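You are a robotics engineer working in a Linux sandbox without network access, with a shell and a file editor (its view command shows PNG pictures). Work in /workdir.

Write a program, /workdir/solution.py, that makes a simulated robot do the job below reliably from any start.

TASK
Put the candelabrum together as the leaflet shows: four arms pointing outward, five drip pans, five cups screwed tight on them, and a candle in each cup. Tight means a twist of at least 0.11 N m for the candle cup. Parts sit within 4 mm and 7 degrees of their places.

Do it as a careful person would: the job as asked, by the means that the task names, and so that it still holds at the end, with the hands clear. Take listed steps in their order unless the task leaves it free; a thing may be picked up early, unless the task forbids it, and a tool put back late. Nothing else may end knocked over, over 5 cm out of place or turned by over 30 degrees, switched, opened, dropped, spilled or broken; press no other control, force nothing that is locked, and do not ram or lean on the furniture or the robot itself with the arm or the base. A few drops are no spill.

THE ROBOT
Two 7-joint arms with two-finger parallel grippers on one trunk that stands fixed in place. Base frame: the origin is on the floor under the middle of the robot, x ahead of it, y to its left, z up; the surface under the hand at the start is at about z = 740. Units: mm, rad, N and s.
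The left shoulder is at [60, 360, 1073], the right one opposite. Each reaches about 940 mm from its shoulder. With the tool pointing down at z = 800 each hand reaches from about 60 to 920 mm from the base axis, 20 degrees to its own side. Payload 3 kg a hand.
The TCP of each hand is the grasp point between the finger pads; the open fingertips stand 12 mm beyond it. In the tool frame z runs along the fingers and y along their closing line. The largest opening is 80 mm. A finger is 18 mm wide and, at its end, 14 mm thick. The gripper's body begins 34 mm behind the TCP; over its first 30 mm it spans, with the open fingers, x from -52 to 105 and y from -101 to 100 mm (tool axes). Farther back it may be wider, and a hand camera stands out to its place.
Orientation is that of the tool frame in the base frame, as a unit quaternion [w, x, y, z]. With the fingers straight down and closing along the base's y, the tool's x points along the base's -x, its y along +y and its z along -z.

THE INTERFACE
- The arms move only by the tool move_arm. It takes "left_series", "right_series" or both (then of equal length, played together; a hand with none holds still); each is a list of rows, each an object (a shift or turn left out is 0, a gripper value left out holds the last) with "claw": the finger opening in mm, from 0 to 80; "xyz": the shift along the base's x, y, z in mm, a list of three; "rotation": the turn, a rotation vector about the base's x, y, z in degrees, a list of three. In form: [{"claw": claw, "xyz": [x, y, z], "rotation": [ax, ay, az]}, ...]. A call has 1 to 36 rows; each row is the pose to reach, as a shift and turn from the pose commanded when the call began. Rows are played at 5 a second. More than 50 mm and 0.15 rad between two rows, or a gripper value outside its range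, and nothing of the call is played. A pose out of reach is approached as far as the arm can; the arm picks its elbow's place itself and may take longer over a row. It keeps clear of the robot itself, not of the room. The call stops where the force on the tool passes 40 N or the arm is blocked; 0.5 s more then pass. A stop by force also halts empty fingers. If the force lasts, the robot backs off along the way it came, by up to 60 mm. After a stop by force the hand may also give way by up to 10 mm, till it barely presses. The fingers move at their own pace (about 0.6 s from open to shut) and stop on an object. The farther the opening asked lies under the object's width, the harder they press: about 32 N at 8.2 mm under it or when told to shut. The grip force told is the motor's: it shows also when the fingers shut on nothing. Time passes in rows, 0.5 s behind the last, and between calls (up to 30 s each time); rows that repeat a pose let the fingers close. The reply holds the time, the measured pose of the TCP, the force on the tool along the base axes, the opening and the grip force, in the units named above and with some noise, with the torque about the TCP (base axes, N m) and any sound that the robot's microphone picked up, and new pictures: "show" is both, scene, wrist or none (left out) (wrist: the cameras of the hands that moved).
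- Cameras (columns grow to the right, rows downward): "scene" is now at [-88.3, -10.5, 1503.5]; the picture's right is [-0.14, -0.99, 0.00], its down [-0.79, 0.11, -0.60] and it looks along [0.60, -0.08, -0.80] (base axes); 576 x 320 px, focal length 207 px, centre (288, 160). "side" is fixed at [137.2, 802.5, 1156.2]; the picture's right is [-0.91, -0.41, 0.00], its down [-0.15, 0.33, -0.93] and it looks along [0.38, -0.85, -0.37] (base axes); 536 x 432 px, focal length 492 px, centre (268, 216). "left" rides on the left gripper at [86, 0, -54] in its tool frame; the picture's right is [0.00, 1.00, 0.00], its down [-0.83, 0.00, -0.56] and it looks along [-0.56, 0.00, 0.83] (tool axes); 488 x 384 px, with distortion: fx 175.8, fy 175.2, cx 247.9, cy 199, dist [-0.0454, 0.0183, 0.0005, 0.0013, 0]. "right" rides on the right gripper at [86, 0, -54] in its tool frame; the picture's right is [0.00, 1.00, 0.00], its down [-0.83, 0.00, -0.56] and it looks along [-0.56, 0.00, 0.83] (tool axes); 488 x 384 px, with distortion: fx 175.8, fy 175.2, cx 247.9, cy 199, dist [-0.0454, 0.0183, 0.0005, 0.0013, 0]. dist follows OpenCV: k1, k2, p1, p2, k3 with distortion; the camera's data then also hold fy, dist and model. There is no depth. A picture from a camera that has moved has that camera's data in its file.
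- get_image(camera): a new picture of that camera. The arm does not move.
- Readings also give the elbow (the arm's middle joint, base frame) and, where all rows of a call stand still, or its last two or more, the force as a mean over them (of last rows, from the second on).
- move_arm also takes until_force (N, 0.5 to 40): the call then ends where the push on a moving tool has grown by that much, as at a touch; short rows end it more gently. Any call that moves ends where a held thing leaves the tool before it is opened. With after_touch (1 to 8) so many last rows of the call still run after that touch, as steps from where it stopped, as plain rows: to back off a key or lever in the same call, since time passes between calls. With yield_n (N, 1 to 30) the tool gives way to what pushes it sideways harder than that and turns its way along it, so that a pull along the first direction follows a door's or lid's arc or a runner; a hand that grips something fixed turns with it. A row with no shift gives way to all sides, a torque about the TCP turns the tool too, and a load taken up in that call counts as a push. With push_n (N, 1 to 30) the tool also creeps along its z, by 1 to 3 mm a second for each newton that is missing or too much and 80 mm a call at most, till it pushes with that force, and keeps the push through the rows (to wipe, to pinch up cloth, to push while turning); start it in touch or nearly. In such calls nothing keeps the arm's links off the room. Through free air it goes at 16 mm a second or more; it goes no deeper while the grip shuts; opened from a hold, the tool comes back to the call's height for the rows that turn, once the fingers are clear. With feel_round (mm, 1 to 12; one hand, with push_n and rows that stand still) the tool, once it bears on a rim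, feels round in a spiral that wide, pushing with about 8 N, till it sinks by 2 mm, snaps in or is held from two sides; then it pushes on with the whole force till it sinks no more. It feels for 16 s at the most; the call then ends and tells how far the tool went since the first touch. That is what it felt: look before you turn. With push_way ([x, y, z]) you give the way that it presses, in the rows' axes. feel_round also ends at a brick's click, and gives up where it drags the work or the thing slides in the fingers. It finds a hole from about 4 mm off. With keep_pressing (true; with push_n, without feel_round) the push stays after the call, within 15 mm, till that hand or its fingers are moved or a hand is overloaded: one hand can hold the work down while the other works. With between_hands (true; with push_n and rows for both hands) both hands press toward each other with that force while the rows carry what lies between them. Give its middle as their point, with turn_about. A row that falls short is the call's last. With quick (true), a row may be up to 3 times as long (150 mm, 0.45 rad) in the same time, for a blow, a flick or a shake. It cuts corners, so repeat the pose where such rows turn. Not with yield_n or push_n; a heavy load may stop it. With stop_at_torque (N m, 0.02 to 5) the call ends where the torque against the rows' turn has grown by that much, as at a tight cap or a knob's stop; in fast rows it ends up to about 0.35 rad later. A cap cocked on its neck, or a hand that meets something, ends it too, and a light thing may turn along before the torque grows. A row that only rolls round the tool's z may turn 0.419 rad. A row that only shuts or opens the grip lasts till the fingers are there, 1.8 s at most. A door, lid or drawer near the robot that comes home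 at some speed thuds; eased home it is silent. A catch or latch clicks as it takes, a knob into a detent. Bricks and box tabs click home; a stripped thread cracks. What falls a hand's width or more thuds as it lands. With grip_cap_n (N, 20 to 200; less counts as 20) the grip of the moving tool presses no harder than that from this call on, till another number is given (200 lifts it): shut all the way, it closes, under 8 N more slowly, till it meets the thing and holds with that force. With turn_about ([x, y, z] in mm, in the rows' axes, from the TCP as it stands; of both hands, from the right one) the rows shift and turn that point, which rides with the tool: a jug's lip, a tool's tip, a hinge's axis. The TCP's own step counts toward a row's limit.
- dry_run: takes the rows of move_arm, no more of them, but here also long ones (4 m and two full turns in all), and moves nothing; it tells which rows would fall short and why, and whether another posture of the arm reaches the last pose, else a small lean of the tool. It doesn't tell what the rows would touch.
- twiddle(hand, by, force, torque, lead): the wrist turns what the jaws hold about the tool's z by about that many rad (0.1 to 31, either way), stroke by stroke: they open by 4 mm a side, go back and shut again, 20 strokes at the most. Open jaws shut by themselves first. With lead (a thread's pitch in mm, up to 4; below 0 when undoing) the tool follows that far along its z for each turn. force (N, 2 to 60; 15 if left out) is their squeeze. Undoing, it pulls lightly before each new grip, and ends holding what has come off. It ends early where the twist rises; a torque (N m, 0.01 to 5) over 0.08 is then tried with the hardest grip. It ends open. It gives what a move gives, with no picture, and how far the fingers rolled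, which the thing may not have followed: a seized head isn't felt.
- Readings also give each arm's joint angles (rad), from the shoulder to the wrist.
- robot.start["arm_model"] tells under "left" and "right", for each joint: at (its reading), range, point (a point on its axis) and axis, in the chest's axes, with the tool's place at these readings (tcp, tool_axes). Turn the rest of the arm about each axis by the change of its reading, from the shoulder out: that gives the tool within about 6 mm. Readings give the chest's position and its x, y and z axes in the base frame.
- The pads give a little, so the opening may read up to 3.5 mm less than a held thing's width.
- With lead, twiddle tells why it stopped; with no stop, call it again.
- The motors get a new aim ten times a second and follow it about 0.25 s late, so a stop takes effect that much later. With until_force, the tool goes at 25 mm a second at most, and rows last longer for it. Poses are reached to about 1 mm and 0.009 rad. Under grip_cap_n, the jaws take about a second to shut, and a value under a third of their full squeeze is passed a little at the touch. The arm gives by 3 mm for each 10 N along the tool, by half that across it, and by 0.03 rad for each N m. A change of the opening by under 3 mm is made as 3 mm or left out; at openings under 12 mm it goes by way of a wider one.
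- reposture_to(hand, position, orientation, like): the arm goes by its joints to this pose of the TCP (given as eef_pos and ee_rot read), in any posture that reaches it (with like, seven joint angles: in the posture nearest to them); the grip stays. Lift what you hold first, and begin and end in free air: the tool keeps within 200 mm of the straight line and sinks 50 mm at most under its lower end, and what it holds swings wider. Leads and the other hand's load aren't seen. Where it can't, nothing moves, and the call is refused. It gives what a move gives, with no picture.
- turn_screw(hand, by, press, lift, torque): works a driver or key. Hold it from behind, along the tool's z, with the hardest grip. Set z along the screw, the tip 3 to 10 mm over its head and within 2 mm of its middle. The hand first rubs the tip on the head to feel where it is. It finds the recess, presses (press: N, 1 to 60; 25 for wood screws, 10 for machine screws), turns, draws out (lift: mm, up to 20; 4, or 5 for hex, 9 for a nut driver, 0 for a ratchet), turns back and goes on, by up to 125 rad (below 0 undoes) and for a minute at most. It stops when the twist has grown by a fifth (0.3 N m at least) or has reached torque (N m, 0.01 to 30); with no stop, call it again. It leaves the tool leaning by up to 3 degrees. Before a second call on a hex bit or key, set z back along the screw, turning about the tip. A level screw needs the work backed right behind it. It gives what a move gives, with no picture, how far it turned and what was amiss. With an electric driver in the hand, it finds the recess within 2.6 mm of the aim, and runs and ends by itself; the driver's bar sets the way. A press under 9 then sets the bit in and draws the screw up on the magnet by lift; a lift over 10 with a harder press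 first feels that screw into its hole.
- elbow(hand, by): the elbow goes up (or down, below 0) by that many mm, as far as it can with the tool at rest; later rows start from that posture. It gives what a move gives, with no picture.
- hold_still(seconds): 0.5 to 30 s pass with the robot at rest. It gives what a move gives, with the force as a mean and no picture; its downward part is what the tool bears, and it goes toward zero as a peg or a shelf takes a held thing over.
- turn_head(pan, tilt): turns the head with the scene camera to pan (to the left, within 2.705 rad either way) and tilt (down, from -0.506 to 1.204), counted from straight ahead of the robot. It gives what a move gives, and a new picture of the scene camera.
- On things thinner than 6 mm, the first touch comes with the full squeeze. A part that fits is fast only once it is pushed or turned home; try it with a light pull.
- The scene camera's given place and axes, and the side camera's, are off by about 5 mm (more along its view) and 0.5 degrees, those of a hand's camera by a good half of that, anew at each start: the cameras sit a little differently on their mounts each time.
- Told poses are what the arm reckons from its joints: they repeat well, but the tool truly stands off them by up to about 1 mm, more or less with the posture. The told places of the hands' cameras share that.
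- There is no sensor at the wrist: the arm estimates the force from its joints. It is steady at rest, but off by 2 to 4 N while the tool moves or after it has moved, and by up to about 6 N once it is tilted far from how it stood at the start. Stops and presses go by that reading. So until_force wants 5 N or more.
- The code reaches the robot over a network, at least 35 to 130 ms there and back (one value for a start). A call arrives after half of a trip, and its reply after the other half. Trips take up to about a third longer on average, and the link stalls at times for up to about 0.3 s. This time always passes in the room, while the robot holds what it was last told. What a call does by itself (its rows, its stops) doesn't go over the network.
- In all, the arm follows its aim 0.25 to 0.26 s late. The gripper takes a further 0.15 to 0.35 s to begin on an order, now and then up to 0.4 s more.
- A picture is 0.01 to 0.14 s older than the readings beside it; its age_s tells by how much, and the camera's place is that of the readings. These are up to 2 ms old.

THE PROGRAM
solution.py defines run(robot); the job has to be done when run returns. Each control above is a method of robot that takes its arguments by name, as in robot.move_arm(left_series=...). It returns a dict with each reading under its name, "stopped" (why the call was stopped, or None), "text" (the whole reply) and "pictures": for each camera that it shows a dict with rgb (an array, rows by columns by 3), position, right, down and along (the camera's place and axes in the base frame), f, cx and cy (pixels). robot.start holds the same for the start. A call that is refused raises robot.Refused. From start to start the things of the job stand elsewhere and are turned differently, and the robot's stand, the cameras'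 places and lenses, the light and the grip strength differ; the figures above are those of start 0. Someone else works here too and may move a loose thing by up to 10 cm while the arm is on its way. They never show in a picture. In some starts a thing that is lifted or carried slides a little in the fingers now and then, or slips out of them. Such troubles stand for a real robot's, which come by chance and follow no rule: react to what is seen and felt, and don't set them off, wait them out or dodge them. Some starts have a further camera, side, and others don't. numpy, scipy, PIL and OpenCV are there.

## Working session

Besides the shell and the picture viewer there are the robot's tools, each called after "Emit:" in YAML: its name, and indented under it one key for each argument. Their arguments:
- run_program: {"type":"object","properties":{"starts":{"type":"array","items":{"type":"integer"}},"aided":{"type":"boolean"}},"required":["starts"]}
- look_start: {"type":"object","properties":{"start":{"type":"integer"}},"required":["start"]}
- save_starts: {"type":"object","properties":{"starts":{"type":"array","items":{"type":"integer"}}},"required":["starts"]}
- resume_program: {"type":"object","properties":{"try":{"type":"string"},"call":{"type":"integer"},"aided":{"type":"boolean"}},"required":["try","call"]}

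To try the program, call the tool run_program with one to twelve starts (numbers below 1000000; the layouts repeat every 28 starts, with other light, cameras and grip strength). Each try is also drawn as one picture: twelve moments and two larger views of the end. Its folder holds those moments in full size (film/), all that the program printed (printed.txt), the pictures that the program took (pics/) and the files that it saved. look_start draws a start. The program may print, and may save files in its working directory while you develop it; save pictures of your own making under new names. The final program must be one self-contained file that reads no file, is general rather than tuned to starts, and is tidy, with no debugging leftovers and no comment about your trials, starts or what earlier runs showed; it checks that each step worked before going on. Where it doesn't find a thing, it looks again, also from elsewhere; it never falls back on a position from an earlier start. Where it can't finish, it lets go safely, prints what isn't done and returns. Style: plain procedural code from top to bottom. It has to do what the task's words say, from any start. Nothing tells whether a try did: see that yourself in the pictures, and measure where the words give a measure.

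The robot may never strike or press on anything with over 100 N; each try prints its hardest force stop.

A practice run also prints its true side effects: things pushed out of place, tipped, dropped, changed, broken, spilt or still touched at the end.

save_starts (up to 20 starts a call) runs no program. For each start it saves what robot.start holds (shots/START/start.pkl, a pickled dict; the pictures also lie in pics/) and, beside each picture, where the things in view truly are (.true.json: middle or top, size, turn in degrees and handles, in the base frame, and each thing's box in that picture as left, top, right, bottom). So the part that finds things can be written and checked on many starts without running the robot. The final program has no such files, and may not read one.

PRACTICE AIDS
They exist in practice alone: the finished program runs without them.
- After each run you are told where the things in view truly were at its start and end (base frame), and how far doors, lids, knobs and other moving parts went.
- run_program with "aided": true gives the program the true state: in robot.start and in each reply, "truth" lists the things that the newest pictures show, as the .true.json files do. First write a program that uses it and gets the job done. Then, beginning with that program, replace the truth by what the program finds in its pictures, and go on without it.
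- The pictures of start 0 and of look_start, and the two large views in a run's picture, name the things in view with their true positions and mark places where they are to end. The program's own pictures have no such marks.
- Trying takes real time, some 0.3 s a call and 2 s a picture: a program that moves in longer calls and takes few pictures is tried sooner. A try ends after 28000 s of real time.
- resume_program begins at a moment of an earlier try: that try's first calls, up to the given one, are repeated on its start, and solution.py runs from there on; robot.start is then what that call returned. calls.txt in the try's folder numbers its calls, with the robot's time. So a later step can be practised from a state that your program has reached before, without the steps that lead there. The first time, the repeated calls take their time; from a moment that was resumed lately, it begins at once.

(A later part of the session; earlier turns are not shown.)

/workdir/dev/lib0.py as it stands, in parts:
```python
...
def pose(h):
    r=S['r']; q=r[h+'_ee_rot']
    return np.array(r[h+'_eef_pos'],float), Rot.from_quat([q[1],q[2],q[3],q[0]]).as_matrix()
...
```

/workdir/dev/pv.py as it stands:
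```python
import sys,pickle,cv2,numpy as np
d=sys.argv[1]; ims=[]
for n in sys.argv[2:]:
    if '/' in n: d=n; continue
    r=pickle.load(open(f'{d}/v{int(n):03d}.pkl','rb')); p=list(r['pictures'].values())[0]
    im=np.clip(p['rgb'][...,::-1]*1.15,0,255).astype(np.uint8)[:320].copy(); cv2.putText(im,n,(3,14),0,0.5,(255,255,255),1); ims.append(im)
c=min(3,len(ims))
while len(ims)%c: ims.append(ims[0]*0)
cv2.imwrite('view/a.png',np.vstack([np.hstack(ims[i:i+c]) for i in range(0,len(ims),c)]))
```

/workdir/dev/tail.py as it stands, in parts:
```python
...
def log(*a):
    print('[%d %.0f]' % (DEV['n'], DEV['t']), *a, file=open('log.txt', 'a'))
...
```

Emit:
run_program:
  starts: [0,1,2,4,5,6,7,8,9,20,21,22]
  aided: true

```text
start 0: the program ran to its end; ended at 1494 s after 488 calls; force stops 0; side effects: none; picture: runs/017_start0/film.png
truly, at the start (base frame, mm): candelabrum arm middle [551.0, 19.0, 761.0], turned 164.0 degrees; candelabrum arm middle [646.0, -182.0, 761.0], turned -19.0 degrees; candelabrum arm middle [349.0, 202.0, 766.0], turned -86.0 degrees; candelabrum arm middle [366.0, -260.0, 761.0], turned -87.0 degrees; drip pan middle [670.0, 209.0, 746.0], turned 144.0 degrees; short candle middle [330.0, -471.0, 790.0], turned -89.0 degrees; drip pan middle [394.0, 363.0, 746.0], turned -18.0 degrees; short candle middle [383.0, -469.0, 790.0], turned -89.0 degrees; drip pan middle [381.0, -150.0, 746.0], turned 98.0 degrees; short candle middle [436.0, -468.0, 790.0], turned -89.0 degrees; drip pan middle [513.0, 296.0, 746.0], turned 72.0 degrees; short candle middle [489.0, -467.0, 790.0], turned -89.0 degrees; drip pan middle [641.0, 97.0, 746.0], turned 6.0 degrees; short candle middle [542.0, -466.0, 790.0], turned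 -89.0 degrees; candle cup middle [296.0, -116.0, 756.0], turned -146.0 degrees; candle cup middle [615.0, -356.0, 756.0], turned 118.0 degrees
truly, at the end (base frame, mm): candelabrum arm middle [447.0, -53.0, 824.0], turned 135.0 degrees; candelabrum arm middle [542.0, -148.0, 824.0], turned -45.0 degrees; candelabrum arm middle [447.0, -148.0, 824.0], turned -135.0 degrees; candelabrum arm middle [542.0, -53.0, 824.0], turned 45.0 degrees; drip pan middle [495.0, -101.0, 868.0], turned 29.0 degrees; short candle middle [495.0, -101.0, 924.0], turned -4.0 degrees; drip pan middle [418.0, -23.0, 840.0], turned -82.0 degrees; short candle middle [416.0, -179.0, 896.0], turned -24.0 degrees; drip pan middle [417.0, -178.0, 840.0], turned 83.0 degrees; short candle middle [573.0, -22.0, 896.0], turned -4.0 degrees; drip pan middle [572.0, -22.0, 840.0], turned 36.0 degrees; short candle middle [417.0, -22.0, 896.0], turned -13.0 degrees; drip pan middle [573.0, -178.0, 840.0], turned 20.0 degrees; short candle middle [573.0, -179.0, 896.0], turned -56.0 degrees; candle cup middle [495.0, -100.0, 880.0], turned -81.0 degrees; candle cup middle [417.0, -178.0, 853.0], turned 122.0 degrees
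The candelabrum is put together.

start 1: the program ran to its end; ended at 1915 s after 629 calls; force stops 0; side effects: none; picture: runs/017_start1/film.png
truly, at the start (base frame, mm): candelabrum arm middle [420.0, -278.0, 761.0], turned -44.0 degrees; candelabrum arm middle [570.0, -315.0, 761.0], turned 18.0 degrees; candelabrum arm middle [436.0, 140.0, 761.0], turned 21.0 degrees; candelabrum arm middle [764.0, -107.0, 761.0], turned 141.0 degrees; drip pan middle [471.0, -98.0, 746.0], turned 170.0 degrees; short candle middle [479.0, -502.0, 790.0], turned -86.0 degrees; drip pan middle [510.0, 260.0, 746.0], turned 61.0 degrees; short candle middle [531.0, -498.0, 790.0], turned -86.0 degrees; drip pan middle [698.0, 192.0, 746.0], turned -106.0 degrees; short candle middle [584.0, -495.0, 790.0], turned -86.0 degrees; drip pan middle [791.0, 92.0, 746.0], turned 88.0 degrees; short candle middle [637.0, -491.0, 790.0], turned -86.0 degrees; drip pan middle [690.0, 302.0, 746.0], turned -136.0 degrees; short candle middle [690.0, -487.0, 790.0], turned -86.0 degrees; candle cup middle [607.0, -630.0, 756.0], turned 55.0 degrees; candle cup middle [488.0, -165.0, 756.0], turned 34.0 degrees
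truly, at the end (base frame, mm): candelabrum arm middle [547.0, -198.0, 824.0], turned -135.0 degrees; candelabrum arm middle [642.0, -198.0, 824.0], turned -45.0 degrees; candelabrum arm middle [643.0, -103.0, 824.0], turned 45.0 degrees; candelabrum arm middle [548.0, -102.0, 824.0], turned 135.0 degrees; drip pan middle [672.0, -228.0, 840.0], turned -6.0 degrees; short candle middle [595.0, -150.0, 924.0], turned -42.0 degrees; drip pan middle [672.0, -73.0, 840.0], turned -35.0 degrees; short candle middle [516.0, -228.0, 896.0], turned -42.0 degrees; drip pan middle [596.0, -150.0, 868.0], turned 152.0 degrees; short candle middle [673.0, -229.0, 896.0], turned -11.0 degrees; drip pan middle [518.0, -228.0, 840.0], turned 18.0 degrees; short candle middle [517.0, -72.0, 896.0], turned 8.0 degrees; drip pan middle [518.0, -73.0, 840.0], turned -126.0 degrees; short candle middle [674.0, -72.0, 896.0], turned -41.0 degrees; candle cup middle [595.0, -150.0, 880.0], turned 77.0 degrees; candle cup middle [517.0, -228.0, 853.0], turned -4.0 degrees
The candelabrum is put together.

start 2: the program ran to its end; ended at 2297 s after 685 calls; force stops 0; side effects: none; picture: runs/017_start2/film.png
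truly, at the start (base frame, mm): candelabrum arm middle [540.0, -110.0, 761.0], turned -96.0 degrees; candelabrum arm middle [580.0, 154.0, 769.0], turned 68.0 degrees; candelabrum arm middle [516.0, 194.0, 766.0], turned -80.0 degrees; candelabrum arm middle [791.0, 219.0, 761.0], turned 12.0 degrees; drip pan middle [445.0, 214.0, 746.0], turned -3.0 degrees; short candle middle [561.0, -497.0, 790.0], turned -84.0 degrees; drip pan middle [534.0, 354.0, 746.0], turned -79.0 degrees; short candle middle [613.0, -492.0, 790.0], turned -84.0 degrees; drip pan middle [868.0, 299.0, 746.0], turned 137.0 degrees; short candle middle [666.0, -487.0, 790.0], turned -84.0 degrees; drip pan middle [779.0, 96.0, 746.0], turned 21.0 degrees; short candle middle [719.0, -482.0, 790.0], turned -84.0 degrees; drip pan middle [473.0, -20.0, 746.0], turned -140.0 degrees; short candle middle [772.0, -477.0, 790.0], turned -84.0 degrees; candle cup middle [570.0, -247.0, 756.0], turned -20.0 degrees; candle cup middle [660.0, -280.0, 756.0], turned 31.0 degrees
truly, at the end (base frame, mm): candelabrum arm middle [693.0, -148.0, 824.0], turned -45.0 degrees; candelabrum arm middle [692.0, -53.0, 824.0], turned 45.0 degrees; candelabrum arm middle [597.0, -148.0, 824.0], turned -135.0 degrees; candelabrum arm middle [597.0, -53.0, 824.0], turned 135.0 degrees; drip pan middle [644.0, -100.0, 868.0], turned -137.0 degrees; short candle middle [561.0, -497.0, 790.0], turned -84.0 degrees; drip pan middle [568.0, -23.0, 840.0], turned -104.0 degrees; short candle middle [613.0, -492.0, 790.0], turned -84.0 degrees; drip pan middle [722.0, -23.0, 840.0], turned 143.0 degrees; short candle middle [666.0, -487.0, 790.0], turned -84.0 degrees; drip pan middle [568.0, -177.0, 840.0],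 turned -14.0 degrees; short candle middle [719.0, -482.0, 790.0], turned -84.0 degrees; drip pan middle [722.0, -178.0, 840.0], turned -146.0 degrees; short candle middle [772.0, -477.0, 790.0], turned -84.0 degrees; candle cup middle [645.0, -100.0, 880.0], turned -53.0 degrees; candle cup middle [660.0, -280.0, 756.0], turned 31.0 degrees
Not done: 1 cup(s) not in place, 5 candle(s) not in place, 1 mounted cup(s) not tight; the left hand fell short of its aim.

start 4: the program ran to its end; ended at 2073 s after 675 calls; force stops 0; side effects: none; picture: runs/017_start4/film.png
truly, at the start (base frame, mm): candelabrum arm middle [496.0, -312.0, 761.0], turned -101.0 degrees; candelabrum arm middle [435.0, -74.0, 761.0], turned -103.0 degrees; candelabrum arm middle [567.0, 300.0, 761.0], turned -3.0 degrees; candelabrum arm middle [353.0, 16.0, 761.0], turned -80.0 degrees; drip pan middle [423.0, 227.0, 746.0], turned -130.0 degrees; short candle middle [362.0, -552.0, 790.0], turned -80.0 degrees; drip pan middle [680.0, 273.0, 746.0], turned -175.0 degrees; short candle middle [414.0, -543.0, 790.0], turned -80.0 degrees; drip pan middle [541.0, 227.0, 746.0], turned -22.0 degrees; short candle middle [466.0, -533.0, 790.0], turned -80.0 degrees; drip pan middle [698.0, 106.0, 746.0], turned -142.0 degrees; short candle middle [518.0, -524.0, 790.0], turned -80.0 degrees; drip pan middle [608.0, 90.0, 746.0], turned -88.0 degrees; short candle middle [570.0, -514.0, 790.0], turned -80.0 degrees; candle cup middle [607.0, -51.0, 756.0], turned -126.0 degrees; candle cup middle [599.0, -276.0, 756.0], turned -37.0 degrees
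truly, at the end (base frame, mm): candelabrum arm middle [593.0, -103.0, 824.0], turned 45.0 degrees; candelabrum arm middle [497.0, -102.0, 824.0], turned 135.0 degrees; candelabrum arm middle [497.0, -198.0, 824.0], turned -135.0 degrees; candelabrum arm middle [592.0, -198.0, 824.0], turned -45.0 degrees; drip pan middle [622.0, -73.0, 840.0], turned 153.0 degrees; short candle middle [362.0, -552.0, 790.0], turned -80.0 degrees; drip pan middle [468.0, -73.0, 840.0], turned -140.0 degrees; short candle middle [414.0, -543.0, 790.0], turned -80.0 degrees; drip pan middle [545.0, -151.0, 868.0], turned -139.0 degrees; short candle middle [466.0, -533.0, 790.0], turned -80.0 degrees; drip pan middle [467.0, -227.0, 840.0], turned 96.0 degrees; short candle middle [518.0, -524.0, 790.0], turned -80.0 degrees; drip pan middle [622.0, -228.0, 840.0], turned 107.0 degrees; short candle middle [570.0, -514.0, 790.0], turned -80.0 degrees; candle cup middle [545.0, -150.0, 880.0], turned -123.0 degrees; candle cup middle [467.0, -228.0, 853.0], turned -131.0 degrees
Not done: 5 candle(s) not in place, 1 mounted cup(s) not tight; the left hand fell short of its aim.

start 5: the program ran to its end; ended at 2021 s after 594 calls; force stops 0; side effects: none; picture: runs/017_start5/film.png
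truly, at the start (base frame, mm): candelabrum arm middle [787.0, 83.0, 761.0], turned 71.0 degrees; candelabrum arm middle [731.0, 20.0, 761.0], turned -90.0 degrees; candelabrum arm middle [560.0, 323.0, 761.0], turned -172.0 degrees; candelabrum arm middle [442.0, -29.0, 761.0], turned -29.0 degrees; drip pan middle [568.0, 191.0, 746.0], turned -68.0 degrees; short candle middle [403.0, -551.0, 790.0], turned -87.0 degrees; drip pan middle [675.0, 22.0, 746.0], turned -6.0 degrees; short candle middle [456.0, -548.0, 790.0], turned -87.0 degrees; drip pan middle [477.0, -140.0, 746.0], turned 83.0 degrees; short candle middle [509.0, -545.0, 790.0], turned -87.0 degrees; drip pan middle [442.0, 289.0, 746.0], turned 139.0 degrees; short candle middle [562.0, -542.0, 790.0], turned -87.0 degrees; drip pan middle [693.0, 156.0, 746.0], turned -121.0 degrees; short candle middle [615.0, -539.0, 790.0], turned -87.0 degrees; candle cup middle [590.0, -405.0, 756.0], turned 30.0 degrees; candle cup middle [428.0, -434.0, 756.0], turned -56.0 degrees
truly, at the end (base frame, mm): candelabrum arm middle [643.0, -104.0, 824.0], turned 44.0 degrees; candelabrum arm middle [547.0, -198.0, 824.0], turned -136.0 degrees; candelabrum arm middle [548.0, -103.0, 824.0], turned 134.0 degrees; candelabrum arm middle [642.0, -199.0, 824.0], turned -46.0 degrees; drip pan middle [674.0, -74.0, 840.0], turned -143.0 degrees; short candle middle [403.0, -551.0, 790.0], turned -87.0 degrees; drip pan middle [671.0, -230.0, 840.0], turned -133.0 degrees; short candle middle [456.0, -548.0, 790.0], turned -87.0 degrees; drip pan middle [517.0, -228.0, 840.0], turned 69.0 degrees; short candle middle [509.0, -545.0, 790.0], turned -87.0 degrees; drip pan middle [518.0, -73.0, 840.0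], turned 173.0 degrees; short candle middle [562.0, -542.0, 790.0], turned -87.0 degrees; drip pan middle [595.0, -151.0, 868.0], turned -97.0 degrees; short candle middle [615.0, -539.0, 790.0], turned -87.0 degrees; candle cup middle [595.0, -151.0, 880.0], turned 57.0 degrees; candle cup middle [518.0, -72.0, 853.0], turned -2.0 degrees
Not done: 5 candle(s) not in place, 1 mounted cup(s) not tight; the left hand fell short of its aim.

start 6: the program ran to its end; ended at 1481 s after 464 calls; force stops 0; side effects: none; picture: runs/017_start6/film.png
truly, at the start (base frame, mm): candelabrum arm middle [733.0, 7.0, 761.0], turned 2.0 degrees; candelabrum arm middle [471.0, -144.0, 761.0], turned 116.0 degrees; candelabrum arm middle [510.0, 310.0, 761.0], turned 29.0 degrees; candelabrum arm middle [436.0, 74.0, 761.0], turned -168.0 degrees; drip pan middle [402.0, 292.0, 746.0], turned 141.0 degrees; short candle middle [449.0, -464.0, 790.0], turned -64.0 degrees; drip pan middle [407.0, 0.0, 746.0], turned 166.0 degrees; short candle middle [496.0, -441.0, 790.0], turned -64.0 degrees; drip pan middle [686.0, 385.0, 746.0], turned 26.0 degrees; short candle middle [544.0, -418.0, 790.0], turned -64.0 degrees; drip pan middle [825.0, 252.0, 746.0], turned -180.0 degrees; short candle middle [592.0, -395.0, 790.0], turned -64.0 degrees; drip pan middle [754.0, -173.0, 746.0], turned -19.0 degrees; short candle middle [640.0, -372.0, 790.0], turned -64.0 degrees; candle cup middle [682.0, -199.0, 756.0], turned -20.0 degrees; candle cup middle [472.0, -8.0, 756.0], turned 38.0 degrees
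truly, at the end (base frame, mm): candelabrum arm middle [548.0, -3.0, 824.0], turned 135.0 degrees; candelabrum arm middle [643.0, -98.0, 824.0], turned -45.0 degrees; candelabrum arm middle [643.0, -3.0, 824.0], turned 45.0 degrees; candelabrum arm middle [547.0, -98.0, 824.0], turned -135.0 degrees; drip pan middle [518.0, 28.0, 840.0], turned 115.0 degrees; short candle middle [595.0, -50.0, 924.0], turned -20.0 degrees; drip pan middle [672.0, -128.0, 840.0], turned 20.0 degrees; short candle middle [674.0, 28.0, 896.0], turned 0.0 degrees; drip pan middle [596.0, -51.0, 868.0], turned -9.0 degrees; short candle middle [673.0, -129.0, 896.0], turned -49.0 degrees; drip pan middle [673.0, 27.0, 840.0], turned -156.0 degrees; short candle middle [517.0, 29.0, 896.0], turned -30.0 degrees; drip pan middle [517.0, -128.0, 840.0], turned -115.0 degrees; short candle middle [516.0, -129.0, 896.0], turned -39.0 degrees; candle cup middle [595.0, -50.0, 880.0], turned -53.0 degrees; candle cup middle [673.0, -128.0, 853.0], turned 110.0 degrees
The candelabrum is put together.

start 7: the program ran to its end; ended at 1430 s after 477 calls; force stops 0; side effects: none; picture: runs/017_start7/film.png
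truly, at the start (base frame, mm): candelabrum arm middle [445.0, 106.0, 761.0], turned -97.0 degrees; candelabrum arm middle [783.0, -184.0, 761.0], turned 0.0 degrees; candelabrum arm middle [551.0, -354.0, 761.0], turned 171.0 degrees; candelabrum arm middle [724.0, -18.0, 761.0], turned 119.0 degrees; drip pan middle [597.0, 132.0, 746.0], turned -89.0 degrees; short candle middle [618.0, -640.0, 790.0], turned -58.0 degrees; drip pan middle [570.0, 294.0, 746.0], turned 85.0 degrees; short candle middle [663.0, -612.0, 790.0], turned -58.0 degrees; drip pan middle [739.0, 116.0, 746.0], turned 8.0 degrees; short candle middle [707.0, -584.0, 790.0], turned -58.0 degrees; drip pan middle [818.0, -57.0, 746.0], turned 103.0 degrees; short candle middle [752.0, -556.0, 790.0], turned -58.0 degrees; drip pan middle [842.0, 174.0, 746.0], turned 8.0 degrees; short candle middle [797.0, -528.0, 790.0], turned -58.0 degrees; candle cup middle [459.0, -551.0, 756.0], turned -115.0 degrees; candle cup middle [724.0, -352.0, 756.0], turned -4.0 degrees
truly, at the end (base frame, mm): candelabrum arm middle [597.0, -248.0, 824.0], turned -135.0 degrees; candelabrum arm middle [693.0, -153.0, 824.0], turned 45.0 degrees; candelabrum arm middle [692.0, -248.0, 824.0], turned -45.0 degrees; candelabrum arm middle [598.0, -152.0, 824.0], turned 135.0 degrees; drip pan middle [723.0, -123.0, 840.0], turned -145.0 degrees; short candle middle [646.0, -200.0, 924.0], turned -13.0 degrees; drip pan middle [568.0, -123.0, 840.0], turned 39.0 degrees; short candle middle [566.0, -279.0, 896.0], turned -53.0 degrees; drip pan middle [722.0, -278.0, 840.0], turned -178.0 degrees; short candle middle [723.0, -122.0, 896.0], turned -14.0 degrees; drip pan middle [568.0, -277.0, 840.0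], turned 151.0 degrees; short candle middle [723.0, -279.0, 896.0], turned -24.0 degrees; drip pan middle [644.0, -201.0, 868.0], turned -26.0 degrees; short candle middle [567.0, -121.0, 896.0], turned -3.0 degrees; candle cup middle [645.0, -200.0, 880.0], turned -70.0 degrees; candle cup middle [723.0, -278.0, 853.0], turned 9.0 degrees
The candelabrum is put together.

start 8: the program ran to its end; ended at 2339 s after 824 calls; force stops 0; side effects: none; picture: runs/017_start8/film.png
truly, at the start (base frame, mm): candelabrum arm middle [548.0, -318.0, 761.0], turned -112.0 degrees; candelabrum arm middle [446.0, -159.0, 761.0], turned 86.0 degrees; candelabrum arm middle [743.0, -8.0, 761.0], turned 86.0 degrees; candelabrum arm middle [791.0, 136.0, 761.0], turned 179.0 degrees; drip pan middle [433.0, -59.0, 746.0], turned 84.0 degrees; short candle middle [534.0, -442.0, 790.0], turned -104.0 degrees; drip pan middle [421.0, 256.0, 746.0], turned -169.0 degrees; short candle middle [586.0, -455.0, 790.0], turned -104.0 degrees; drip pan middle [585.0, 199.0, 746.0], turned -139.0 degrees; short candle middle [637.0, -468.0, 790.0], turned -104.0 degrees; drip pan middle [539.0, 306.0, 746.0], turned -91.0 degrees; short candle middle [688.0, -482.0, 790.0], turned -104.0 degrees; drip pan middle [747.0, -117.0, 746.0], turned 155.0 degrees; short candle middle [740.0, -495.0, 790.0], turned -104.0 degrees; candle cup middle [488.0, -281.0, 756.0], turned 90.0 degrees; candle cup middle [653.0, -314.0, 756.0], turned 123.0 degrees
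truly, at the end (base frame, mm): candelabrum arm middle [548.0, -198.0, 824.0], turned -135.0 degrees; candelabrum arm middle [643.0, -198.0, 824.0], turned -45.0 degrees; candelabrum arm middle [643.0, -103.0, 824.0], turned 45.0 degrees; candelabrum arm middle [548.0, -103.0, 824.0], turned 135.0 degrees; drip pan middle [672.0, -227.0, 840.0], turned -41.0 degrees; short candle middle [534.0, -442.0, 790.0], turned -104.0 degrees; drip pan middle [673.0, -73.0, 840.0], turned 97.0 degrees; short candle middle [586.0, -455.0, 790.0], turned -104.0 degrees; drip pan middle [595.0, -150.0, 868.0], turned 146.0 degrees; short candle middle [637.0, -468.0, 790.0], turned -104.0 degrees; drip pan middle [518.0, -73.0, 840.0], turned -75.0 degrees; short candle middle [688.0, -482.0, 790.0], turned -104.0 degrees; drip pan middle [518.0, -228.0, 840.0], turned -175.0 degrees; short candle middle [740.0, -495.0, 790.0], turned -104.0 degrees; candle cup middle [595.0, -150.0, 880.0], turned 135.0 degrees; candle cup middle [673.0, -73.0, 853.0], turned 87.0 degrees
Not done: 5 candle(s) not in place, 1 mounted cup(s) not tight; the left hand fell short of its aim.

start 9: the program ran to its end; ended at 1524 s after 482 calls; force stops 0; side effects: none; picture: runs/017_start9/film.png
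truly, at the start (base frame, mm): candelabrum arm middle [630.0, -238.0, 761.0], turned 28.0 degrees; candelabrum arm middle [604.0, 121.0, 769.0], turned 90.0 degrees; candelabrum arm middle [681.0, 15.0, 761.0], turned -173.0 degrees; candelabrum arm middle [639.0, 329.0, 761.0], turned 171.0 degrees; drip pan middle [486.0, 106.0, 746.0], turned -91.0 degrees; short candle middle [641.0, -497.0, 790.0], turned -90.0 degrees; drip pan middle [492.0, 279.0, 746.0], turned 81.0 degrees; short candle middle [694.0, -498.0, 790.0], turned -90.0 degrees; drip pan middle [829.0, 320.0, 746.0], turned 3.0 degrees; short candle middle [747.0, -498.0, 790.0], turned -90.0 degrees; drip pan middle [685.0, 227.0, 746.0], turned 172.0 degrees; short candle middle [800.0, -499.0, 790.0], turned -90.0 degrees; drip pan middle [568.0, 2.0, 746.0], turned -16.0 degrees; short candle middle [853.0, -499.0, 790.0], turned -90.0 degrees; candle cup middle [615.0, -410.0, 756.0], turned 47.0 degrees; candle cup middle [736.0, -317.0, 756.0], turned 145.0 degrees
truly, at the end (base frame, mm): candelabrum arm middle [742.0, -148.0, 824.0], turned -45.0 degrees; candelabrum arm middle [743.0, -53.0, 824.0], turned 45.0 degrees; candelabrum arm middle [647.0, -148.0, 824.0], turned -135.0 degrees; candelabrum arm middle [648.0, -53.0, 824.0], turned 135.0 degrees; drip pan middle [772.0, -177.0, 840.0], turned -137.0 degrees; short candle middle [616.0, -179.0, 896.0], turned -44.0 degrees; drip pan middle [694.0, -100.0, 868.0], turned -33.0 degrees; short candle middle [617.0, -21.0, 896.0], turned -15.0 degrees; drip pan middle [618.0, -23.0, 840.0], turned 78.0 degrees; short candle middle [773.0, -179.0, 896.0], turned -36.0 degrees; drip pan middle [617.0, -178.0, 840.0], turned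 77.0 degrees; short candle middle [774.0, -22.0, 896.0], turned -85.0 degrees; drip pan middle [772.0, -24.0, 840.0], turned 55.0 degrees; short candle middle [695.0, -100.0, 924.0], turned -7.0 degrees; candle cup middle [695.0, -100.0, 880.0], turned 26.0 degrees; candle cup middle [772.0, -178.0, 853.0], turned -135.0 degrees
The candelabrum is put together.

start 20: the program ran to its end; ended at 1721 s after 587 calls; force stops 1, the hardest at 76 N; side effects: candle arm on the floor; picture: runs/017_start20/film.png
truly, at the start (base frame, mm): candelabrum arm middle [409.0, -242.0, 761.0], turned 88.0 degrees; candelabrum arm middle [649.0, -32.0, 761.0], turned -157.0 degrees; candelabrum arm middle [454.0, -121.0, 761.0], turned 158.0 degrees; candelabrum arm middle [744.0, -107.0, 761.0], turned -91.0 degrees; drip pan middle [491.0, 310.0, 746.0], turned -87.0 degrees; short candle middle [467.0, -475.0, 790.0], turned -79.0 degrees; drip pan middle [485.0, 238.0, 746.0], turned 166.0 degrees; short candle middle [519.0, -465.0, 790.0], turned -79.0 degrees; drip pan middle [593.0, 211.0, 746.0], turned -24.0 degrees; short candle middle [571.0, -455.0, 790.0], turned -79.0 degrees; drip pan middle [794.0, 231.0, 746.0], turned 177.0 degrees; short candle middle [623.0, -445.0, 790.0], turned -79.0 degrees; drip pan middle [683.0, 64.0, 746.0], turned -60.0 degrees; short candle middle [675.0, -435.0, 790.0], turned -79.0 degrees; candle cup middle [753.0, -234.0, 756.0], turned -164.0 degrees; candle cup middle [463.0, -614.0, 756.0], turned -80.0 degrees
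truly, at the end (base frame, mm): candelabrum arm middle [546.0, -103.0, 824.0], turned 136.0 degrees; candelabrum arm middle [346.0, 427.0, 9.0], turned -74.0 degrees; candelabrum arm middle [453.0, -73.0, 749.0], turned 86.0 degrees; candelabrum arm middle [547.0, -198.0, 824.0], turned -134.0 degrees; drip pan middle [450.0, -150.0, 753.0], turned -13.0 degrees; short candle middle [467.0, -475.0, 790.0], turned -79.0 degrees; drip pan middle [517.0, -73.0, 840.0], turned -159.0 degrees; short candle middle [519.0, -465.0, 790.0], turned -79.0 degrees; drip pan middle [593.0, 211.0, 746.0], turned -24.0 degrees; short candle middle [571.0, -455.0, 790.0], turned -79.0 degrees; drip pan middle [518.0, -228.0, 840.0], turned 119.0 degrees; short candle middle [623.0, -445.0, 790.0], turned -79.0 degrees; drip pan middle [683.0, 64.0, 746.0], turned -60.0 degrees; short candle middle [427.0, 220.0, 750.0], turned -90.0 degrees; candle cup middle [753.0, -234.0, 756.0], turned -164.0 degrees; candle cup middle [463.0, -614.0, 756.0], turned -80.0 degrees
The hands couldn't be cleared: the left hand fell short of its aim.
Not done: 2 arm(s) not in place, 3 pan(s) not in place, 3 cup(s) not in place, 5 candle(s) not in place, 0 mounted cup(s) not tight; the left hand fell short of its aim.

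start 21: the program ran to its end; ended at 2243 s after 782 calls; force stops 0; side effects: none; picture: runs/017_start21/film.png
truly, at the start (base frame, mm): candelabrum arm middle [681.0, -135.0, 761.0], turned 3.0 degrees; candelabrum arm middle [689.0, -207.0, 761.0], turned 8.0 degrees; candelabrum arm middle [644.0, -48.0, 761.0], turned 72.0 degrees; candelabrum arm middle [724.0, 162.0, 761.0], turned -5.0 degrees; drip pan middle [365.0, -105.0, 746.0], turned 133.0 degrees; short candle middle [379.0, -577.0, 790.0], turned -100.0 degrees; drip pan middle [515.0, 131.0, 746.0], turned 163.0 degrees; short candle middle [431.0, -586.0, 790.0], turned -100.0 degrees; drip pan middle [563.0, 231.0, 746.0], turned -81.0 degrees; short candle middle [484.0, -595.0, 790.0], turned -100.0 degrees; drip pan middle [725.0, 2.0, 746.0], turned -97.0 degrees; short candle middle [536.0, -604.0, 790.0], turned -100.0 degrees; drip pan middle [400.0, -246.0, 746.0], turned -74.0 degrees; short candle middle [588.0, -613.0, 790.0], turned -100.0 degrees; candle cup middle [409.0, -393.0, 756.0], turned 49.0 degrees; candle cup middle [486.0, -374.0, 756.0], turned 100.0 degrees
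truly, at the end (base frame, mm): candelabrum arm middle [593.0, -153.0, 824.0], turned 45.0 degrees; candelabrum arm middle [689.0, -207.0, 761.0], turned 8.0 degrees; candelabrum arm middle [406.0, 196.0, 749.0], turned 139.0 degrees; candelabrum arm middle [498.0, -153.0, 824.0], turned 135.0 degrees; drip pan middle [623.0, -123.0, 840.0], turned 77.0 degrees; short candle middle [675.0, -1.0, 785.0], turned -150.0 degrees; drip pan middle [468.0, -123.0, 840.0], turned -158.0 degrees; short candle middle [467.0, -121.0, 896.0], turned -25.0 degrees; drip pan middle [401.0, 164.0, 752.0], turned 150.0 degrees; short candle middle [624.0, -122.0, 896.0], turned -76.0 degrees; drip pan middle [607.0, -140.0, 746.0], turned 91.0 degrees; short candle middle [536.0, -604.0, 790.0], turned -100.0 degrees; drip pan middle [400.0, -246.0, 746.0], turned -74.0 degrees; short candle middle [588.0, -613.0, 790.0], turned -100.0 degrees; candle cup middle [409.0, -393.0, 756.0], turned 49.0 degrees; candle cup middle [486.0, -374.0, 756.0], turned 100.0 degrees
The candelabrum is put together.

start 22: the program ran to its end; ended at 197 s after 109 calls; force stops 0; side effects: none; picture: runs/017_start22/film.png
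truly, at the start (base frame, mm): candelabrum arm middle [349.0, 75.0, 761.0], turned 102.0 degrees; candelabrum arm middle [436.0, 312.0, 761.0], turned 10.0 degrees; candelabrum arm middle [427.0, -119.0, 761.0], turned -97.0 degrees; candelabrum arm middle [479.0, -324.0, 761.0], turned -135.0 degrees; drip pan middle [693.0, 22.0, 746.0], turned -87.0 degrees; short candle middle [442.0, -472.0, 790.0], turned -87.0 degrees; drip pan middle [725.0, 179.0, 746.0], turned -63.0 degrees; short candle middle [495.0, -469.0, 790.0], turned -87.0 degrees; drip pan middle [698.0, -116.0, 746.0], turned 30.0 degrees; short candle middle [548.0, -467.0, 790.0], turned -87.0 degrees; drip pan middle [670.0, 287.0, 746.0], turned 27.0 degrees; short candle middle [600.0, -464.0, 790.0], turned -87.0 degrees; drip pan middle [640.0, 171.0, 746.0], turned -102.0 degrees; short candle middle [653.0, -462.0, 790.0], turned -87.0 degrees; candle cup middle [372.0, -319.0, 756.0], turned -127.0 degrees; candle cup middle [569.0, -651.0, 756.0], turned -52.0 degrees
truly, at the end (base frame, mm): candelabrum arm middle [349.0, 75.0, 761.0], turned 102.0 degrees; candelabrum arm middle [323.0, 237.0, 741.0], turned 163.0 degrees; candelabrum arm middle [427.0, -119.0, 761.0], turned -97.0 degrees; candelabrum arm middle [479.0, -324.0, 761.0], turned -135.0 degrees; drip pan middle [693.0, 22.0, 746.0], turned -87.0 degrees; short candle middle [442.0, -472.0, 790.0], turned -87.0 degrees; drip pan middle [725.0, 179.0, 746.0], turned -63.0 degrees; short candle middle [495.0, -469.0, 790.0], turned -87.0 degrees; drip pan middle [698.0, -116.0, 746.0], turned 30.0 degrees; short candle middle [548.0, -467.0, 790.0], turned -87.0 degrees; drip pan middle [670.0, 287.0, 746.0],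 turned 27.0 degrees; short candle middle [600.0, -464.0, 790.0], turned -87.0 degrees; drip pan middle [640.0, 171.0, 746.0], turned -102.0 degrees; short candle middle [653.0, -462.0, 790.0], turned -87.0 degrees; candle cup middle [372.0, -319.0, 756.0], turned -127.0 degrees; candle cup middle [569.0, -651.0, 756.0], turned -52.0 degrees
The hands couldn't be cleared: the left hand fell short of its aim.
Not done: 4 arm(s) not in place, 5 pan(s) not in place, 5 cup(s) not in place, 5 candle(s) not in place, 0 mounted cup(s) not tight; the left hand fell short of its aim.
```

```bash
cd /workdir && for s in 0 1 2 4 5 6 7 8 9; do echo "== $s $(grep -c repostured runs/017_start$s/log.txt)"; grep TROUBLE runs/017_start$s/log.txt | cut -c1-100 | uniq -f2 -c | head -8; done; grep -B6 -m1 "left hand fell short" runs/017_start2/log.txt | cut -c1-170;  grep -B4 -m3 "left hand fell short" runs/017_start5/log.txt | cut -c1-170
```

```text
== 0 3
== 1 8
      2 [34 121] TROUBLE the part isn't in the fingers
      5 [106 302] TROUBLE the hand met something on its way down to the arm
      1 [240 610] TROUBLE the right hand fell short of its aim
      1 [346 854] TROUBLE the part isn't in the fingers
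== 2 27
      3 [96 252] TROUBLE the arm isn't where it was
      6 [146 439] TROUBLE the hand met something on its way down to the arm
      1 [406 1164] TROUBLE the cup isn't where it was
     19 [504 1545] TROUBLE the left hand fell short of its aim
== 4 21
      1 [196 370] TROUBLE no hand gets at a arm
     19 [493 1351] TROUBLE the left hand fell short of its aim
== 5 19
      1 [151 326] TROUBLE the arm won't go into its place
     19 [413 1255] TROUBLE the left hand fell short of its aim
== 6 2
== 7 1
== 8 26
     19 [641 1608] TROUBLE the left hand fell short of its aim
== 9 2
      1 [327 995] TROUBLE the cup isn't where it was
[498 1530]    lowered [ 1.3  -0.21  2.41] [3.2, -2.4, 6.8] False
[500 1534]    off aim right [-1.5  -0.1  -4.14] [-0.14 -0.43 -0.  ] (723.6 -176.9 892.4 yaw -64.7 sl 179.8)
[501 1534]    mounted cup 3 (722.9 -177.4 840.4 yaw -44.6 sl 1.1) met 0.82 shown 0.99 col 1.00 by [ 0.95 -0.96  4.06] 
[501 1534] TIGHTEN 3
[503 1544]    mounted cup 3 (723.6 -180.0 837.7 yaw -44.6 sl 1.1) met 0.56 shown 0.80 col 1.00 by [ 0.65 -2.63  1.35] 
[504 1545]    off aim left [-37.69  33.23  24.  ] [-0.09  0.08 -0.07] (723.6 -180.0 891.3 yaw 96.0 sl 180.0)
[504 1545] TROUBLE the left hand fell short of its aim
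[410 1244]    mounted cup 3 (670.9 -230.3 840.0 yaw -45.4 sl 1.1) met 0.83 shown 0.97 col 1.00 by [ 0.19 -0.18  3.74] 
[410 1244] TIGHTEN 3
[412 1254]    mounted cup 3 (672.2 -230.0 838.4 yaw -45.4 sl 1.1) met 0.62 shown 0.87 col 1.00 by [1.25 0.31 2.1 ] 
[413 1255]    off aim left [-33.7   30.82  24.2 ] [0.16 0.16 0.16] (672.2 -230.0 891.3 yaw 91.0 sl 180.0)
[413 1255] TROUBLE the left hand fell short of its aim
--
[418 1275]    mounted cup 4 (594.4 -151.5 864.1 yaw 44.5 sl 0.0) met 0.69 shown 0.95 col 1.00 by [-0.44  0.61  0.15] ERR [-0.6 -0.5  0.1]
[418 1275] TIGHTEN 3
[421 1293]    mounted cup 3 (671.8 -230.1 838.5 yaw -45.6 sl 1.1) met 0.65 shown 0.88 col 1.00 by [1.15 0.21 2.18] 
[422 1294]    off aim left [-32.09  29.9   23.  ] [-0.16 -0.    0.01] (671.8 -230.1 891.3 yaw 91.0 sl 180.0)
[422 1294] TROUBLE the left hand fell short of its aim
--
[430 1333]    repostured right [-0.407, -0.55, 0.019, 2.641, 0.01, 1.049, -0.4] (400.4 -499.0 1059.4 yaw 0 tilt 0 lean -0)
[430 1333] TIGHTEN 3
[431 1339]    mounted cup 3 (671.9 -229.6 839.2 yaw -45.6 sl 1.1) met 0.60 shown 0.86 col 1.00 by [1.56 0.68 2.9 ] 
[432 1340]    off aim left [-32.7   29.39  22.7 ] [0.   0.   0.02] (671.9 -229.6 891.3 yaw 91.0 sl 180.0)
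[432 1340] TROUBLE the left hand fell short of its aim
```

```bash
cd /workdir && cat > dev/lg.sh <<'EOF'
#!/bin/bash
# lg.sh run_start from to [pattern]
awk -v a=$2 -v b=$3 '{n=substr($1,2)+0} n>=a && n<=b' /workdir/runs/$1/log.txt | grep -E "${4:-PLAN|TROUBLE|STOP|SOUND|FELT|SEARCH|GONE|found|no plan|set down|PROUD|LOST|dry|handover|off aim}" | sed 's/; the commanded pose.*//; s/  */ /g' | cut -c1-${W:-175}
EOF
chmod +x dev/lg.sh; dev/lg.sh 017_start1 95 245 | head -40
```

```text
[96 278] found arm(373.7 98.3 743.6 yaw 51.7 sl 75.1) m0.44 c0.82
[96 278] no plan arm(373.7 98.3 743.6 yaw 51.7 sl 75.1) m0.44 c0.82 seat_goals
[98 278] dry 11 (485.1 344.0 774.4 yaw 60 tilt -57 lean 0) left hand would fall short: row 9, 10, 11 (row 9: joint 5, 6 at its end (1 is at the shoulder); short by 11.0 mm and
[102 290] dry 8 (397.6 256.4 774.4 yaw -150 tilt -57 lean 0) right hand would fall short: row 6, 7 (row 6: joint 7 at its end (1 is at the shoulder); short by 8.0 mm and 0.995
[102 290] PLAN arm(373.7 98.3 743.6 yaw 51.7 sl 75.1) m0.44 c0.82 right (453.6 147.3 756.2 yaw 142 tilt 18 lean 0) -> None (397.6 256.4 774.4 yaw -150 tilt -57 lean 0) cost 14
[106 302] TROUBLE the hand met something on its way down to the arm
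[111 320] no plan arm(371.6 101.1 744.3 yaw 50.5 sl 81.1) m0.52 c0.90 seat_goals
[113 320] PLAN arm(371.6 101.1 744.3 yaw 50.5 sl 81.1) m0.52 c0.90 right (453.1 147.8 756.2 yaw 141 tilt 18 lean 0) -> None (396.8 256.0 774.4 yaw -151 tilt -63 lean 0) cost 1
[117 331] TROUBLE the hand met something on its way down to the arm
[123 350] dry 6 (797.6 -133.8 777.4 yaw -39 tilt 18 lean 0) right hand would fall short: row 5, 6 (row 5: joint 7 at its end (1 is at the shoulder); short by 7.0 mm and 1.204 
[124 350] dry 6 (797.9 -134.1 777.5 yaw -39 tilt 12 lean 0) right hand would fall short: row 5, 6 (row 5: joint 7 at its end (1 is at the shoulder); short by 7.0 mm and 1.204 
[126 350] PLAN arm(801.0 -136.6 740.2 yaw 141.0 sl 2.0) m0.45 c0.89 right (797.3 -133.6 777.2 yaw 141 tilt -24 lean 0) -> 1 (578.0 -132.8 839.2 yaw 135 tilt -22 lean 0) cost 8
[144 389] PLAN arm(387.2 -245.5 740.7 yaw -44.2 sl 2.0) m0.63 c0.93 right (390.3 -248.6 778.0 yaw 136 tilt 18 lean 0) -> 2 (577.9 -166.7 839.3 yaw 45 tilt 16 lean 0) cost 4.9
[164 430] no plan arm(525.0 -327.7 739.9 yaw 16.7 sl 2.0) m0.46 c0.90 seat_goals
[166 430] PLAN arm(525.0 -327.7 739.9 yaw 16.7 sl 2.0) m0.46 c0.90 right (610.6 -302.9 772.7 yaw 107 tilt 12 lean 0) -> None (723.3 -3.5 775.9 yaw 30 tilt 12 lean -2) cost 4.7
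[173 444] set down (723.3 -3.5 775.9 yaw 30 tilt 12 lean -2) 0.8453534563892995
[182 460] PLAN arm(680.6 74.3 741.3 yaw -59.4 sl 2.7) m0.69 c0.95 right (682.6 70.0 778.5 yaw 121 tilt 18 lean 0) -> 3 (612.6 -166.5 839.4 yaw 135 tilt 15 lean 1) cost 6.0
[196 489] no plan arm(371.4 100.7 744.2 yaw 50.8 sl 81.2) m0.51 c0.92 seat_goals
[198 489] PLAN arm(371.4 100.7 744.2 yaw 50.8 sl 81.2) m0.51 c0.92 right (452.8 147.7 756.2 yaw 141 tilt 18 lean 0) -> None (396.6 255.9 774.5 yaw -151 tilt -63 lean 0) cost 1
[202 499] TROUBLE the hand met something on its way down to the arm
[207 518] no plan arm(371.4 101.0 744.3 yaw 50.6 sl 81.1) m0.52 c0.92 seat_goals
[209 518] PLAN arm(371.4 101.0 744.3 yaw 50.6 sl 81.1) m0.52 c0.92 right (452.9 147.7 756.2 yaw 141 tilt 18 lean 0) -> None (396.8 256.1 774.3 yaw -151 tilt -63 lean 0) cost 1
[213 530] TROUBLE the hand met something on its way down to the arm
[218 549] no plan arm(371.4 101.1 744.2 yaw 50.5 sl 81.0) m0.52 c0.92 seat_goals
[220 549] PLAN arm(371.4 101.1 744.2 yaw 50.5 sl 81.0) m0.52 c0.92 right (452.9 147.8 756.2 yaw 141 tilt 18 lean 0) -> None (397.0 256.2 774.2 yaw -151 tilt -63 lean 0) cost 1
[224 560] TROUBLE the hand met something on its way down to the arm
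[229 579] no plan arm(371.3 101.0 744.4 yaw 50.9 sl 81.3) m0.52 c0.92 seat_goals
[231 579] PLAN arm(371.3 101.0 744.4 yaw 50.9 sl 81.3) m0.52 c0.92 right (452.6 148.2 756.2 yaw 141 tilt 18 lean 0) -> None (396.5 255.8 774.5 yaw -151 tilt -63 lean 0) cost 1
[235 591] off aim right [0.21 0.58 4.45] [0.11 0.17 0.05] (452.8 147.9 756.3 yaw -39.3 sl 162.0)
[237 594] off aim right [-0.59 -0.82 -4.35] [-0.01 -0.15 0.03] (452.8 147.9 780.3 yaw -39.3 sl 162.0)
[238 595] set down (382.2 236.8 775.5 yaw -121 tilt -65 lean 0) 3.7291665527179454
[240 610] off aim right [ 1.55 -1.55 24.12] [-1.36 1.05 -1.9 ] (382.2 236.8 815.5 yaw 58.7 sl 115.4)
[240 610] TROUBLE the right hand fell short of its aim
[241 612] set down (393.1 254.1 775.5 yaw -151 tilt -65 lean 0) 3.998493030590681
```

```bash
cd /workdir && dev/lg.sh 017_start2 90 215 "PLAN|TROUBLE|STOP|refresh arm|found|no plan|set down" | head -44
```

```text
[94 247] PLAN arm(602.2 194.6 740.2 yaw -113.6 sl 2.0) m0.31 c0.51 right (600.4 190.5 777.4 yaw 66 tilt 18 lean 0) -> 3 (662.7 -116.6 839.3 yaw 135 tilt 16 lean -0) cost 10.8
[96 252] refresh arm(596.0 195.1 740.6 yaw -109.4 sl 2.0) m0.28 c0.39 by [-6.15 0.55 0.43] GONE ERR [ 0.5 -3. -7. ]
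[96 252] TROUBLE the arm isn't where it was
[105 290] found arm(590.9 192.9 740.1 yaw -108.1 sl 2.0) m0.32 c0.47
[109 300] PLAN arm(590.9 192.9 740.1 yaw -108.1 sl 2.0) m0.32 c0.47 right (589.5 188.7 777.3 yaw 72 tilt 18 lean 0) -> 3 (662.2 -116.9 839.3 yaw 135 tilt 16 lean -0) cost 10.8
[111 308] refresh arm(595.4 195.6 739.9 yaw -109.0 sl 2.0) m0.29 c0.39 by [ 4.55 2.67 -0.11] GONE ERR [ 0.2 -2.7 -7.7]
[111 308] TROUBLE the arm isn't where it was
[120 346] found arm(595.0 192.1 740.1 yaw -110.5 sl 2.0) m0.31 c0.58
[125 361] PLAN arm(595.0 192.1 740.1 yaw -110.5 sl 2.0) m0.31 c0.58 right (593.4 188.0 777.3 yaw 69 tilt 18 lean 0) -> 3 (662.1 -116.8 839.3 yaw 135 tilt 16 lean 0) cost 11.0
[127 369] refresh arm(594.8 195.6 739.8 yaw -108.2 sl 2.0) m0.29 c0.37 by [-0.23 3.44 -0.21] GONE ERR [ 0.2 -2.9 -7.8]
[127 369] TROUBLE the arm isn't where it was
[138 417] found arm(560.7 111.9 739.8 yaw 67.8 sl 2.0) m0.34 c0.67
[142 427] PLAN arm(560.7 111.9 739.8 yaw 67.8 sl 2.0) m0.34 c0.67 left (562.2 115.6 777.1 yaw -112 tilt 12 lean 0) -> 0 (661.8 -83.5 839.4 yaw -135 tilt 10 lean -0) cost 13.1
[144 435] refresh arm(566.7 106.3 739.9 yaw 68.6 sl 2.0) m0.27 c0.49 by [ 5.95 -5.65 0.05] ERR [ 3.8 -4.2 -7.7]
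[146 439] TROUBLE the hand met something on its way down to the arm
[156 473] PLAN arm(566.7 106.3 739.9 yaw 68.6 sl 2.0) m0.27 c0.49 left (568.2 110.0 777.2 yaw -111 tilt 12 lean 0) -> 0 (661.6 -83.3 839.4 yaw -135 tilt 10 lean 0) cost 13.9
[158 480] refresh arm(566.3 107.8 740.0 yaw 68.0 sl 2.0) m0.30 c0.51 by [-0.44 1.59 0.1 ] ERR [ 3.8 -2.8 -7.7]
[160 483] TROUBLE the hand met something on its way down to the arm
[168 516] no plan arm(544.3 -63.8 740.1 yaw -95.8 sl 2.0) m0.51 c0.87 seat_goals
[170 516] PLAN arm(544.3 -63.8 740.1 yaw -95.8 sl 2.0) m0.51 c0.87 right (533.7 -152.2 772.6 yaw 174 tilt -24 lean 0) -> None (476.1 -122.7 775.7 yaw 120 tilt -24 lean 2) cost
[173 528] refresh arm(544.9 -63.2 740.3 yaw -95.6 sl 2.0) m0.47 c0.90 by [0.54 0.6 0.23] ERR [0.3 0.2 0.7]
[178 535] set down (477.2 -280.8 775.5 yaw 29 tilt -24 lean 2) 1.5566370857149259
[186 555] refresh arm(519.0 -359.4 740.0 yaw 119.3 sl 2.3) m0.49 c0.92 by [-1.21 -1.26 2.12] ERR [ 0.5 -0.4 0.3]
[188 555] PLAN arm(519.0 -359.4 740.0 yaw 119.3 sl 2.3) m0.49 c0.92 right (517.3 -355.3 777.2 yaw -61 tilt 18 lean 0) -> 3 (662.2 -117.0 839.3 yaw 135 tilt 16 lean 1) cost 6.2
[190 562] refresh arm(519.1 -359.3 740.4 yaw 119.5 sl 2.3) m0.49 c0.96 by [0.06 0.09 0.42] ERR [ 0.4 -0.4 0.7]
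[206 599] PLAN arm(566.3 107.8 740.0 yaw 68.0 sl 2.0) m0.30 c0.51 left (567.8 111.6 777.3 yaw -112 tilt 12 lean 0) -> 0 (661.5 -82.7 839.4 yaw -135 tilt 10 lean -0) cost 11.8
[208 606] refresh arm(566.7 107.9 739.8 yaw 68.3 sl 2.0) m0.30 c0.51 by [ 0.43 0.04 -0.15] ERR [ 4. -2.6 -7.8]
[210 609] TROUBLE the hand met something on its way down to the arm
```

```bash
cd /workdir && python3 dev/pv.py runs/017_start1 114 115 runs/017_start2 158 runs/017_start22 $(ls runs/017_start22/v*.pkl | tail -2 | sed 's/.*v//; s/.pkl//'); dev/lg.sh 017_start22 28 60 | head -30
```

```text
[28 105] PLAN arm(389.5 304.3 740.7 yaw 10.4 sl 2.0) m0.65 c0.77 left (393.8 305.1 777.9 yaw -170 tilt 18 lean 0) -> 1 (527.4 -133.2 839.3 yaw -45 tilt 16 lean 0) cost 4.7
[39 136] TROUBLE TUMBLED arm
[41 139] off aim left [ -7.8 -195.6 -142. ] [ 24.41 -7.01 -28.96] (400.0 500.0 1060.0 yaw -180.0 sl 180.0)
[41 139] TROUBLE the left hand fell short of its aim
[42 140] off aim left [ 0.2 1.3 -37.2] [ 0.12 -0. -0.1 ] (392.2 304.4 958.0 yaw 150.4 sl 154.9)
[43 140] off aim left [ -7.7 -186. -135.4] [ 23.1 -7.12 -28. ] (400.0 500.0 1060.0 yaw -180.0 sl 180.0)
[43 140] TROUBLE the left hand fell short of its aim
[44 141] off aim left [ -0.3 1.2 -37.3] [-0. -0.46 -0.08] (392.3 314.0 964.6 yaw 151.3 sl 156.1)
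[45 142] off aim left [ -8.3 -180.3 -130.3] [ 22.72 -7.46 -27.5 ] (400.0 500.0 1060.0 yaw 180.0 sl 180.0)
[45 142] TROUBLE the left hand fell short of its aim
[46 143] off aim left [ 0.6 1. -37.7] [-0.01 -0.02 0.11] (391.7 319.7 969.7 yaw 151.7 sl 156.3)
[47 144] off aim left [ -8.5 -175.1 -125.9] [ 22.24 -7.69 -26.9 ] (400.0 500.0 1060.0 yaw 180.0 sl 180.0)
[47 144] TROUBLE the left hand fell short of its aim
[48 145] off aim left [ 0. 0.7 -37.9] [-0. -0.48 0.03] (391.5 324.9 974.1 yaw 152.3 sl 156.7)
[49 146] off aim left [ -8.5 -169.2 -121.9] [ 21.64 -8.26 -26.29] (400.0 500.0 1060.0 yaw -180.0 sl 180.0)
[49 146] TROUBLE the left hand fell short of its aim
[50 146] off aim left [ -0.1 -0.5 -38.1] [0. 0. 0.] (391.5 330.8 978.1 yaw 152.8 sl 157.0)
[51 147] off aim left [ -8.9 -164.5 -118.2] [ 21.05 -8.61 -26.17] (400.0 500.0 1060.0 yaw 180.0 sl 180.0)
[51 147] TROUBLE the left hand fell short of its aim
[52 148] off aim left [ 0.4 0. -38.1] [ 0.1 -0.14 -0.04] (391.1 335.5 981.8 yaw 152.8 sl 157.5)
[53 149] off aim left [ -8.7 -161.1 -115.1] [ 20.59 -8.72 -25.71] (400.0 500.0 1060.0 yaw 180.0 sl 180.0)
[53 149] TROUBLE the left hand fell short of its aim
[54 150] off aim left [ 0.3 0.3 -38.2] [ 0.02 -0.39 0.17] (391.3 338.9 984.9 yaw 153.2 sl 157.8)
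[55 151] off aim left [ -9.6 -157.4 -112.5] [ 20.7 -9.07 -25.47] (400.0 500.0 1060.0 yaw 180.0 sl 180.0)
[55 151] TROUBLE the left hand fell short of its aim
[56 152] off aim left [ 0.1 -0.1 -40. ] [0. 0. 0.] (390.4 342.6 987.5 yaw 153.4 sl 157.6)
[57 153] off aim left [ -9.3 -155.9 -111.8] [ 20.35 -9.07 -25.23] (400.0 500.0 1060.0 yaw -180.0 sl 180.0)
[57 153] TROUBLE the left hand fell short of its aim
[58 153] off aim left [ 0.1 0. -38.9] [0. 0. 0.] (390.7 344.1 988.2 yaw 153.6 sl 157.9)
[59 154] off aim left [ -9.2 -154.7 -111. ] [ 20.35 -9.07 -25.23] (400.0 500.0 1060.0 yaw 180.0 sl 180.0)
```

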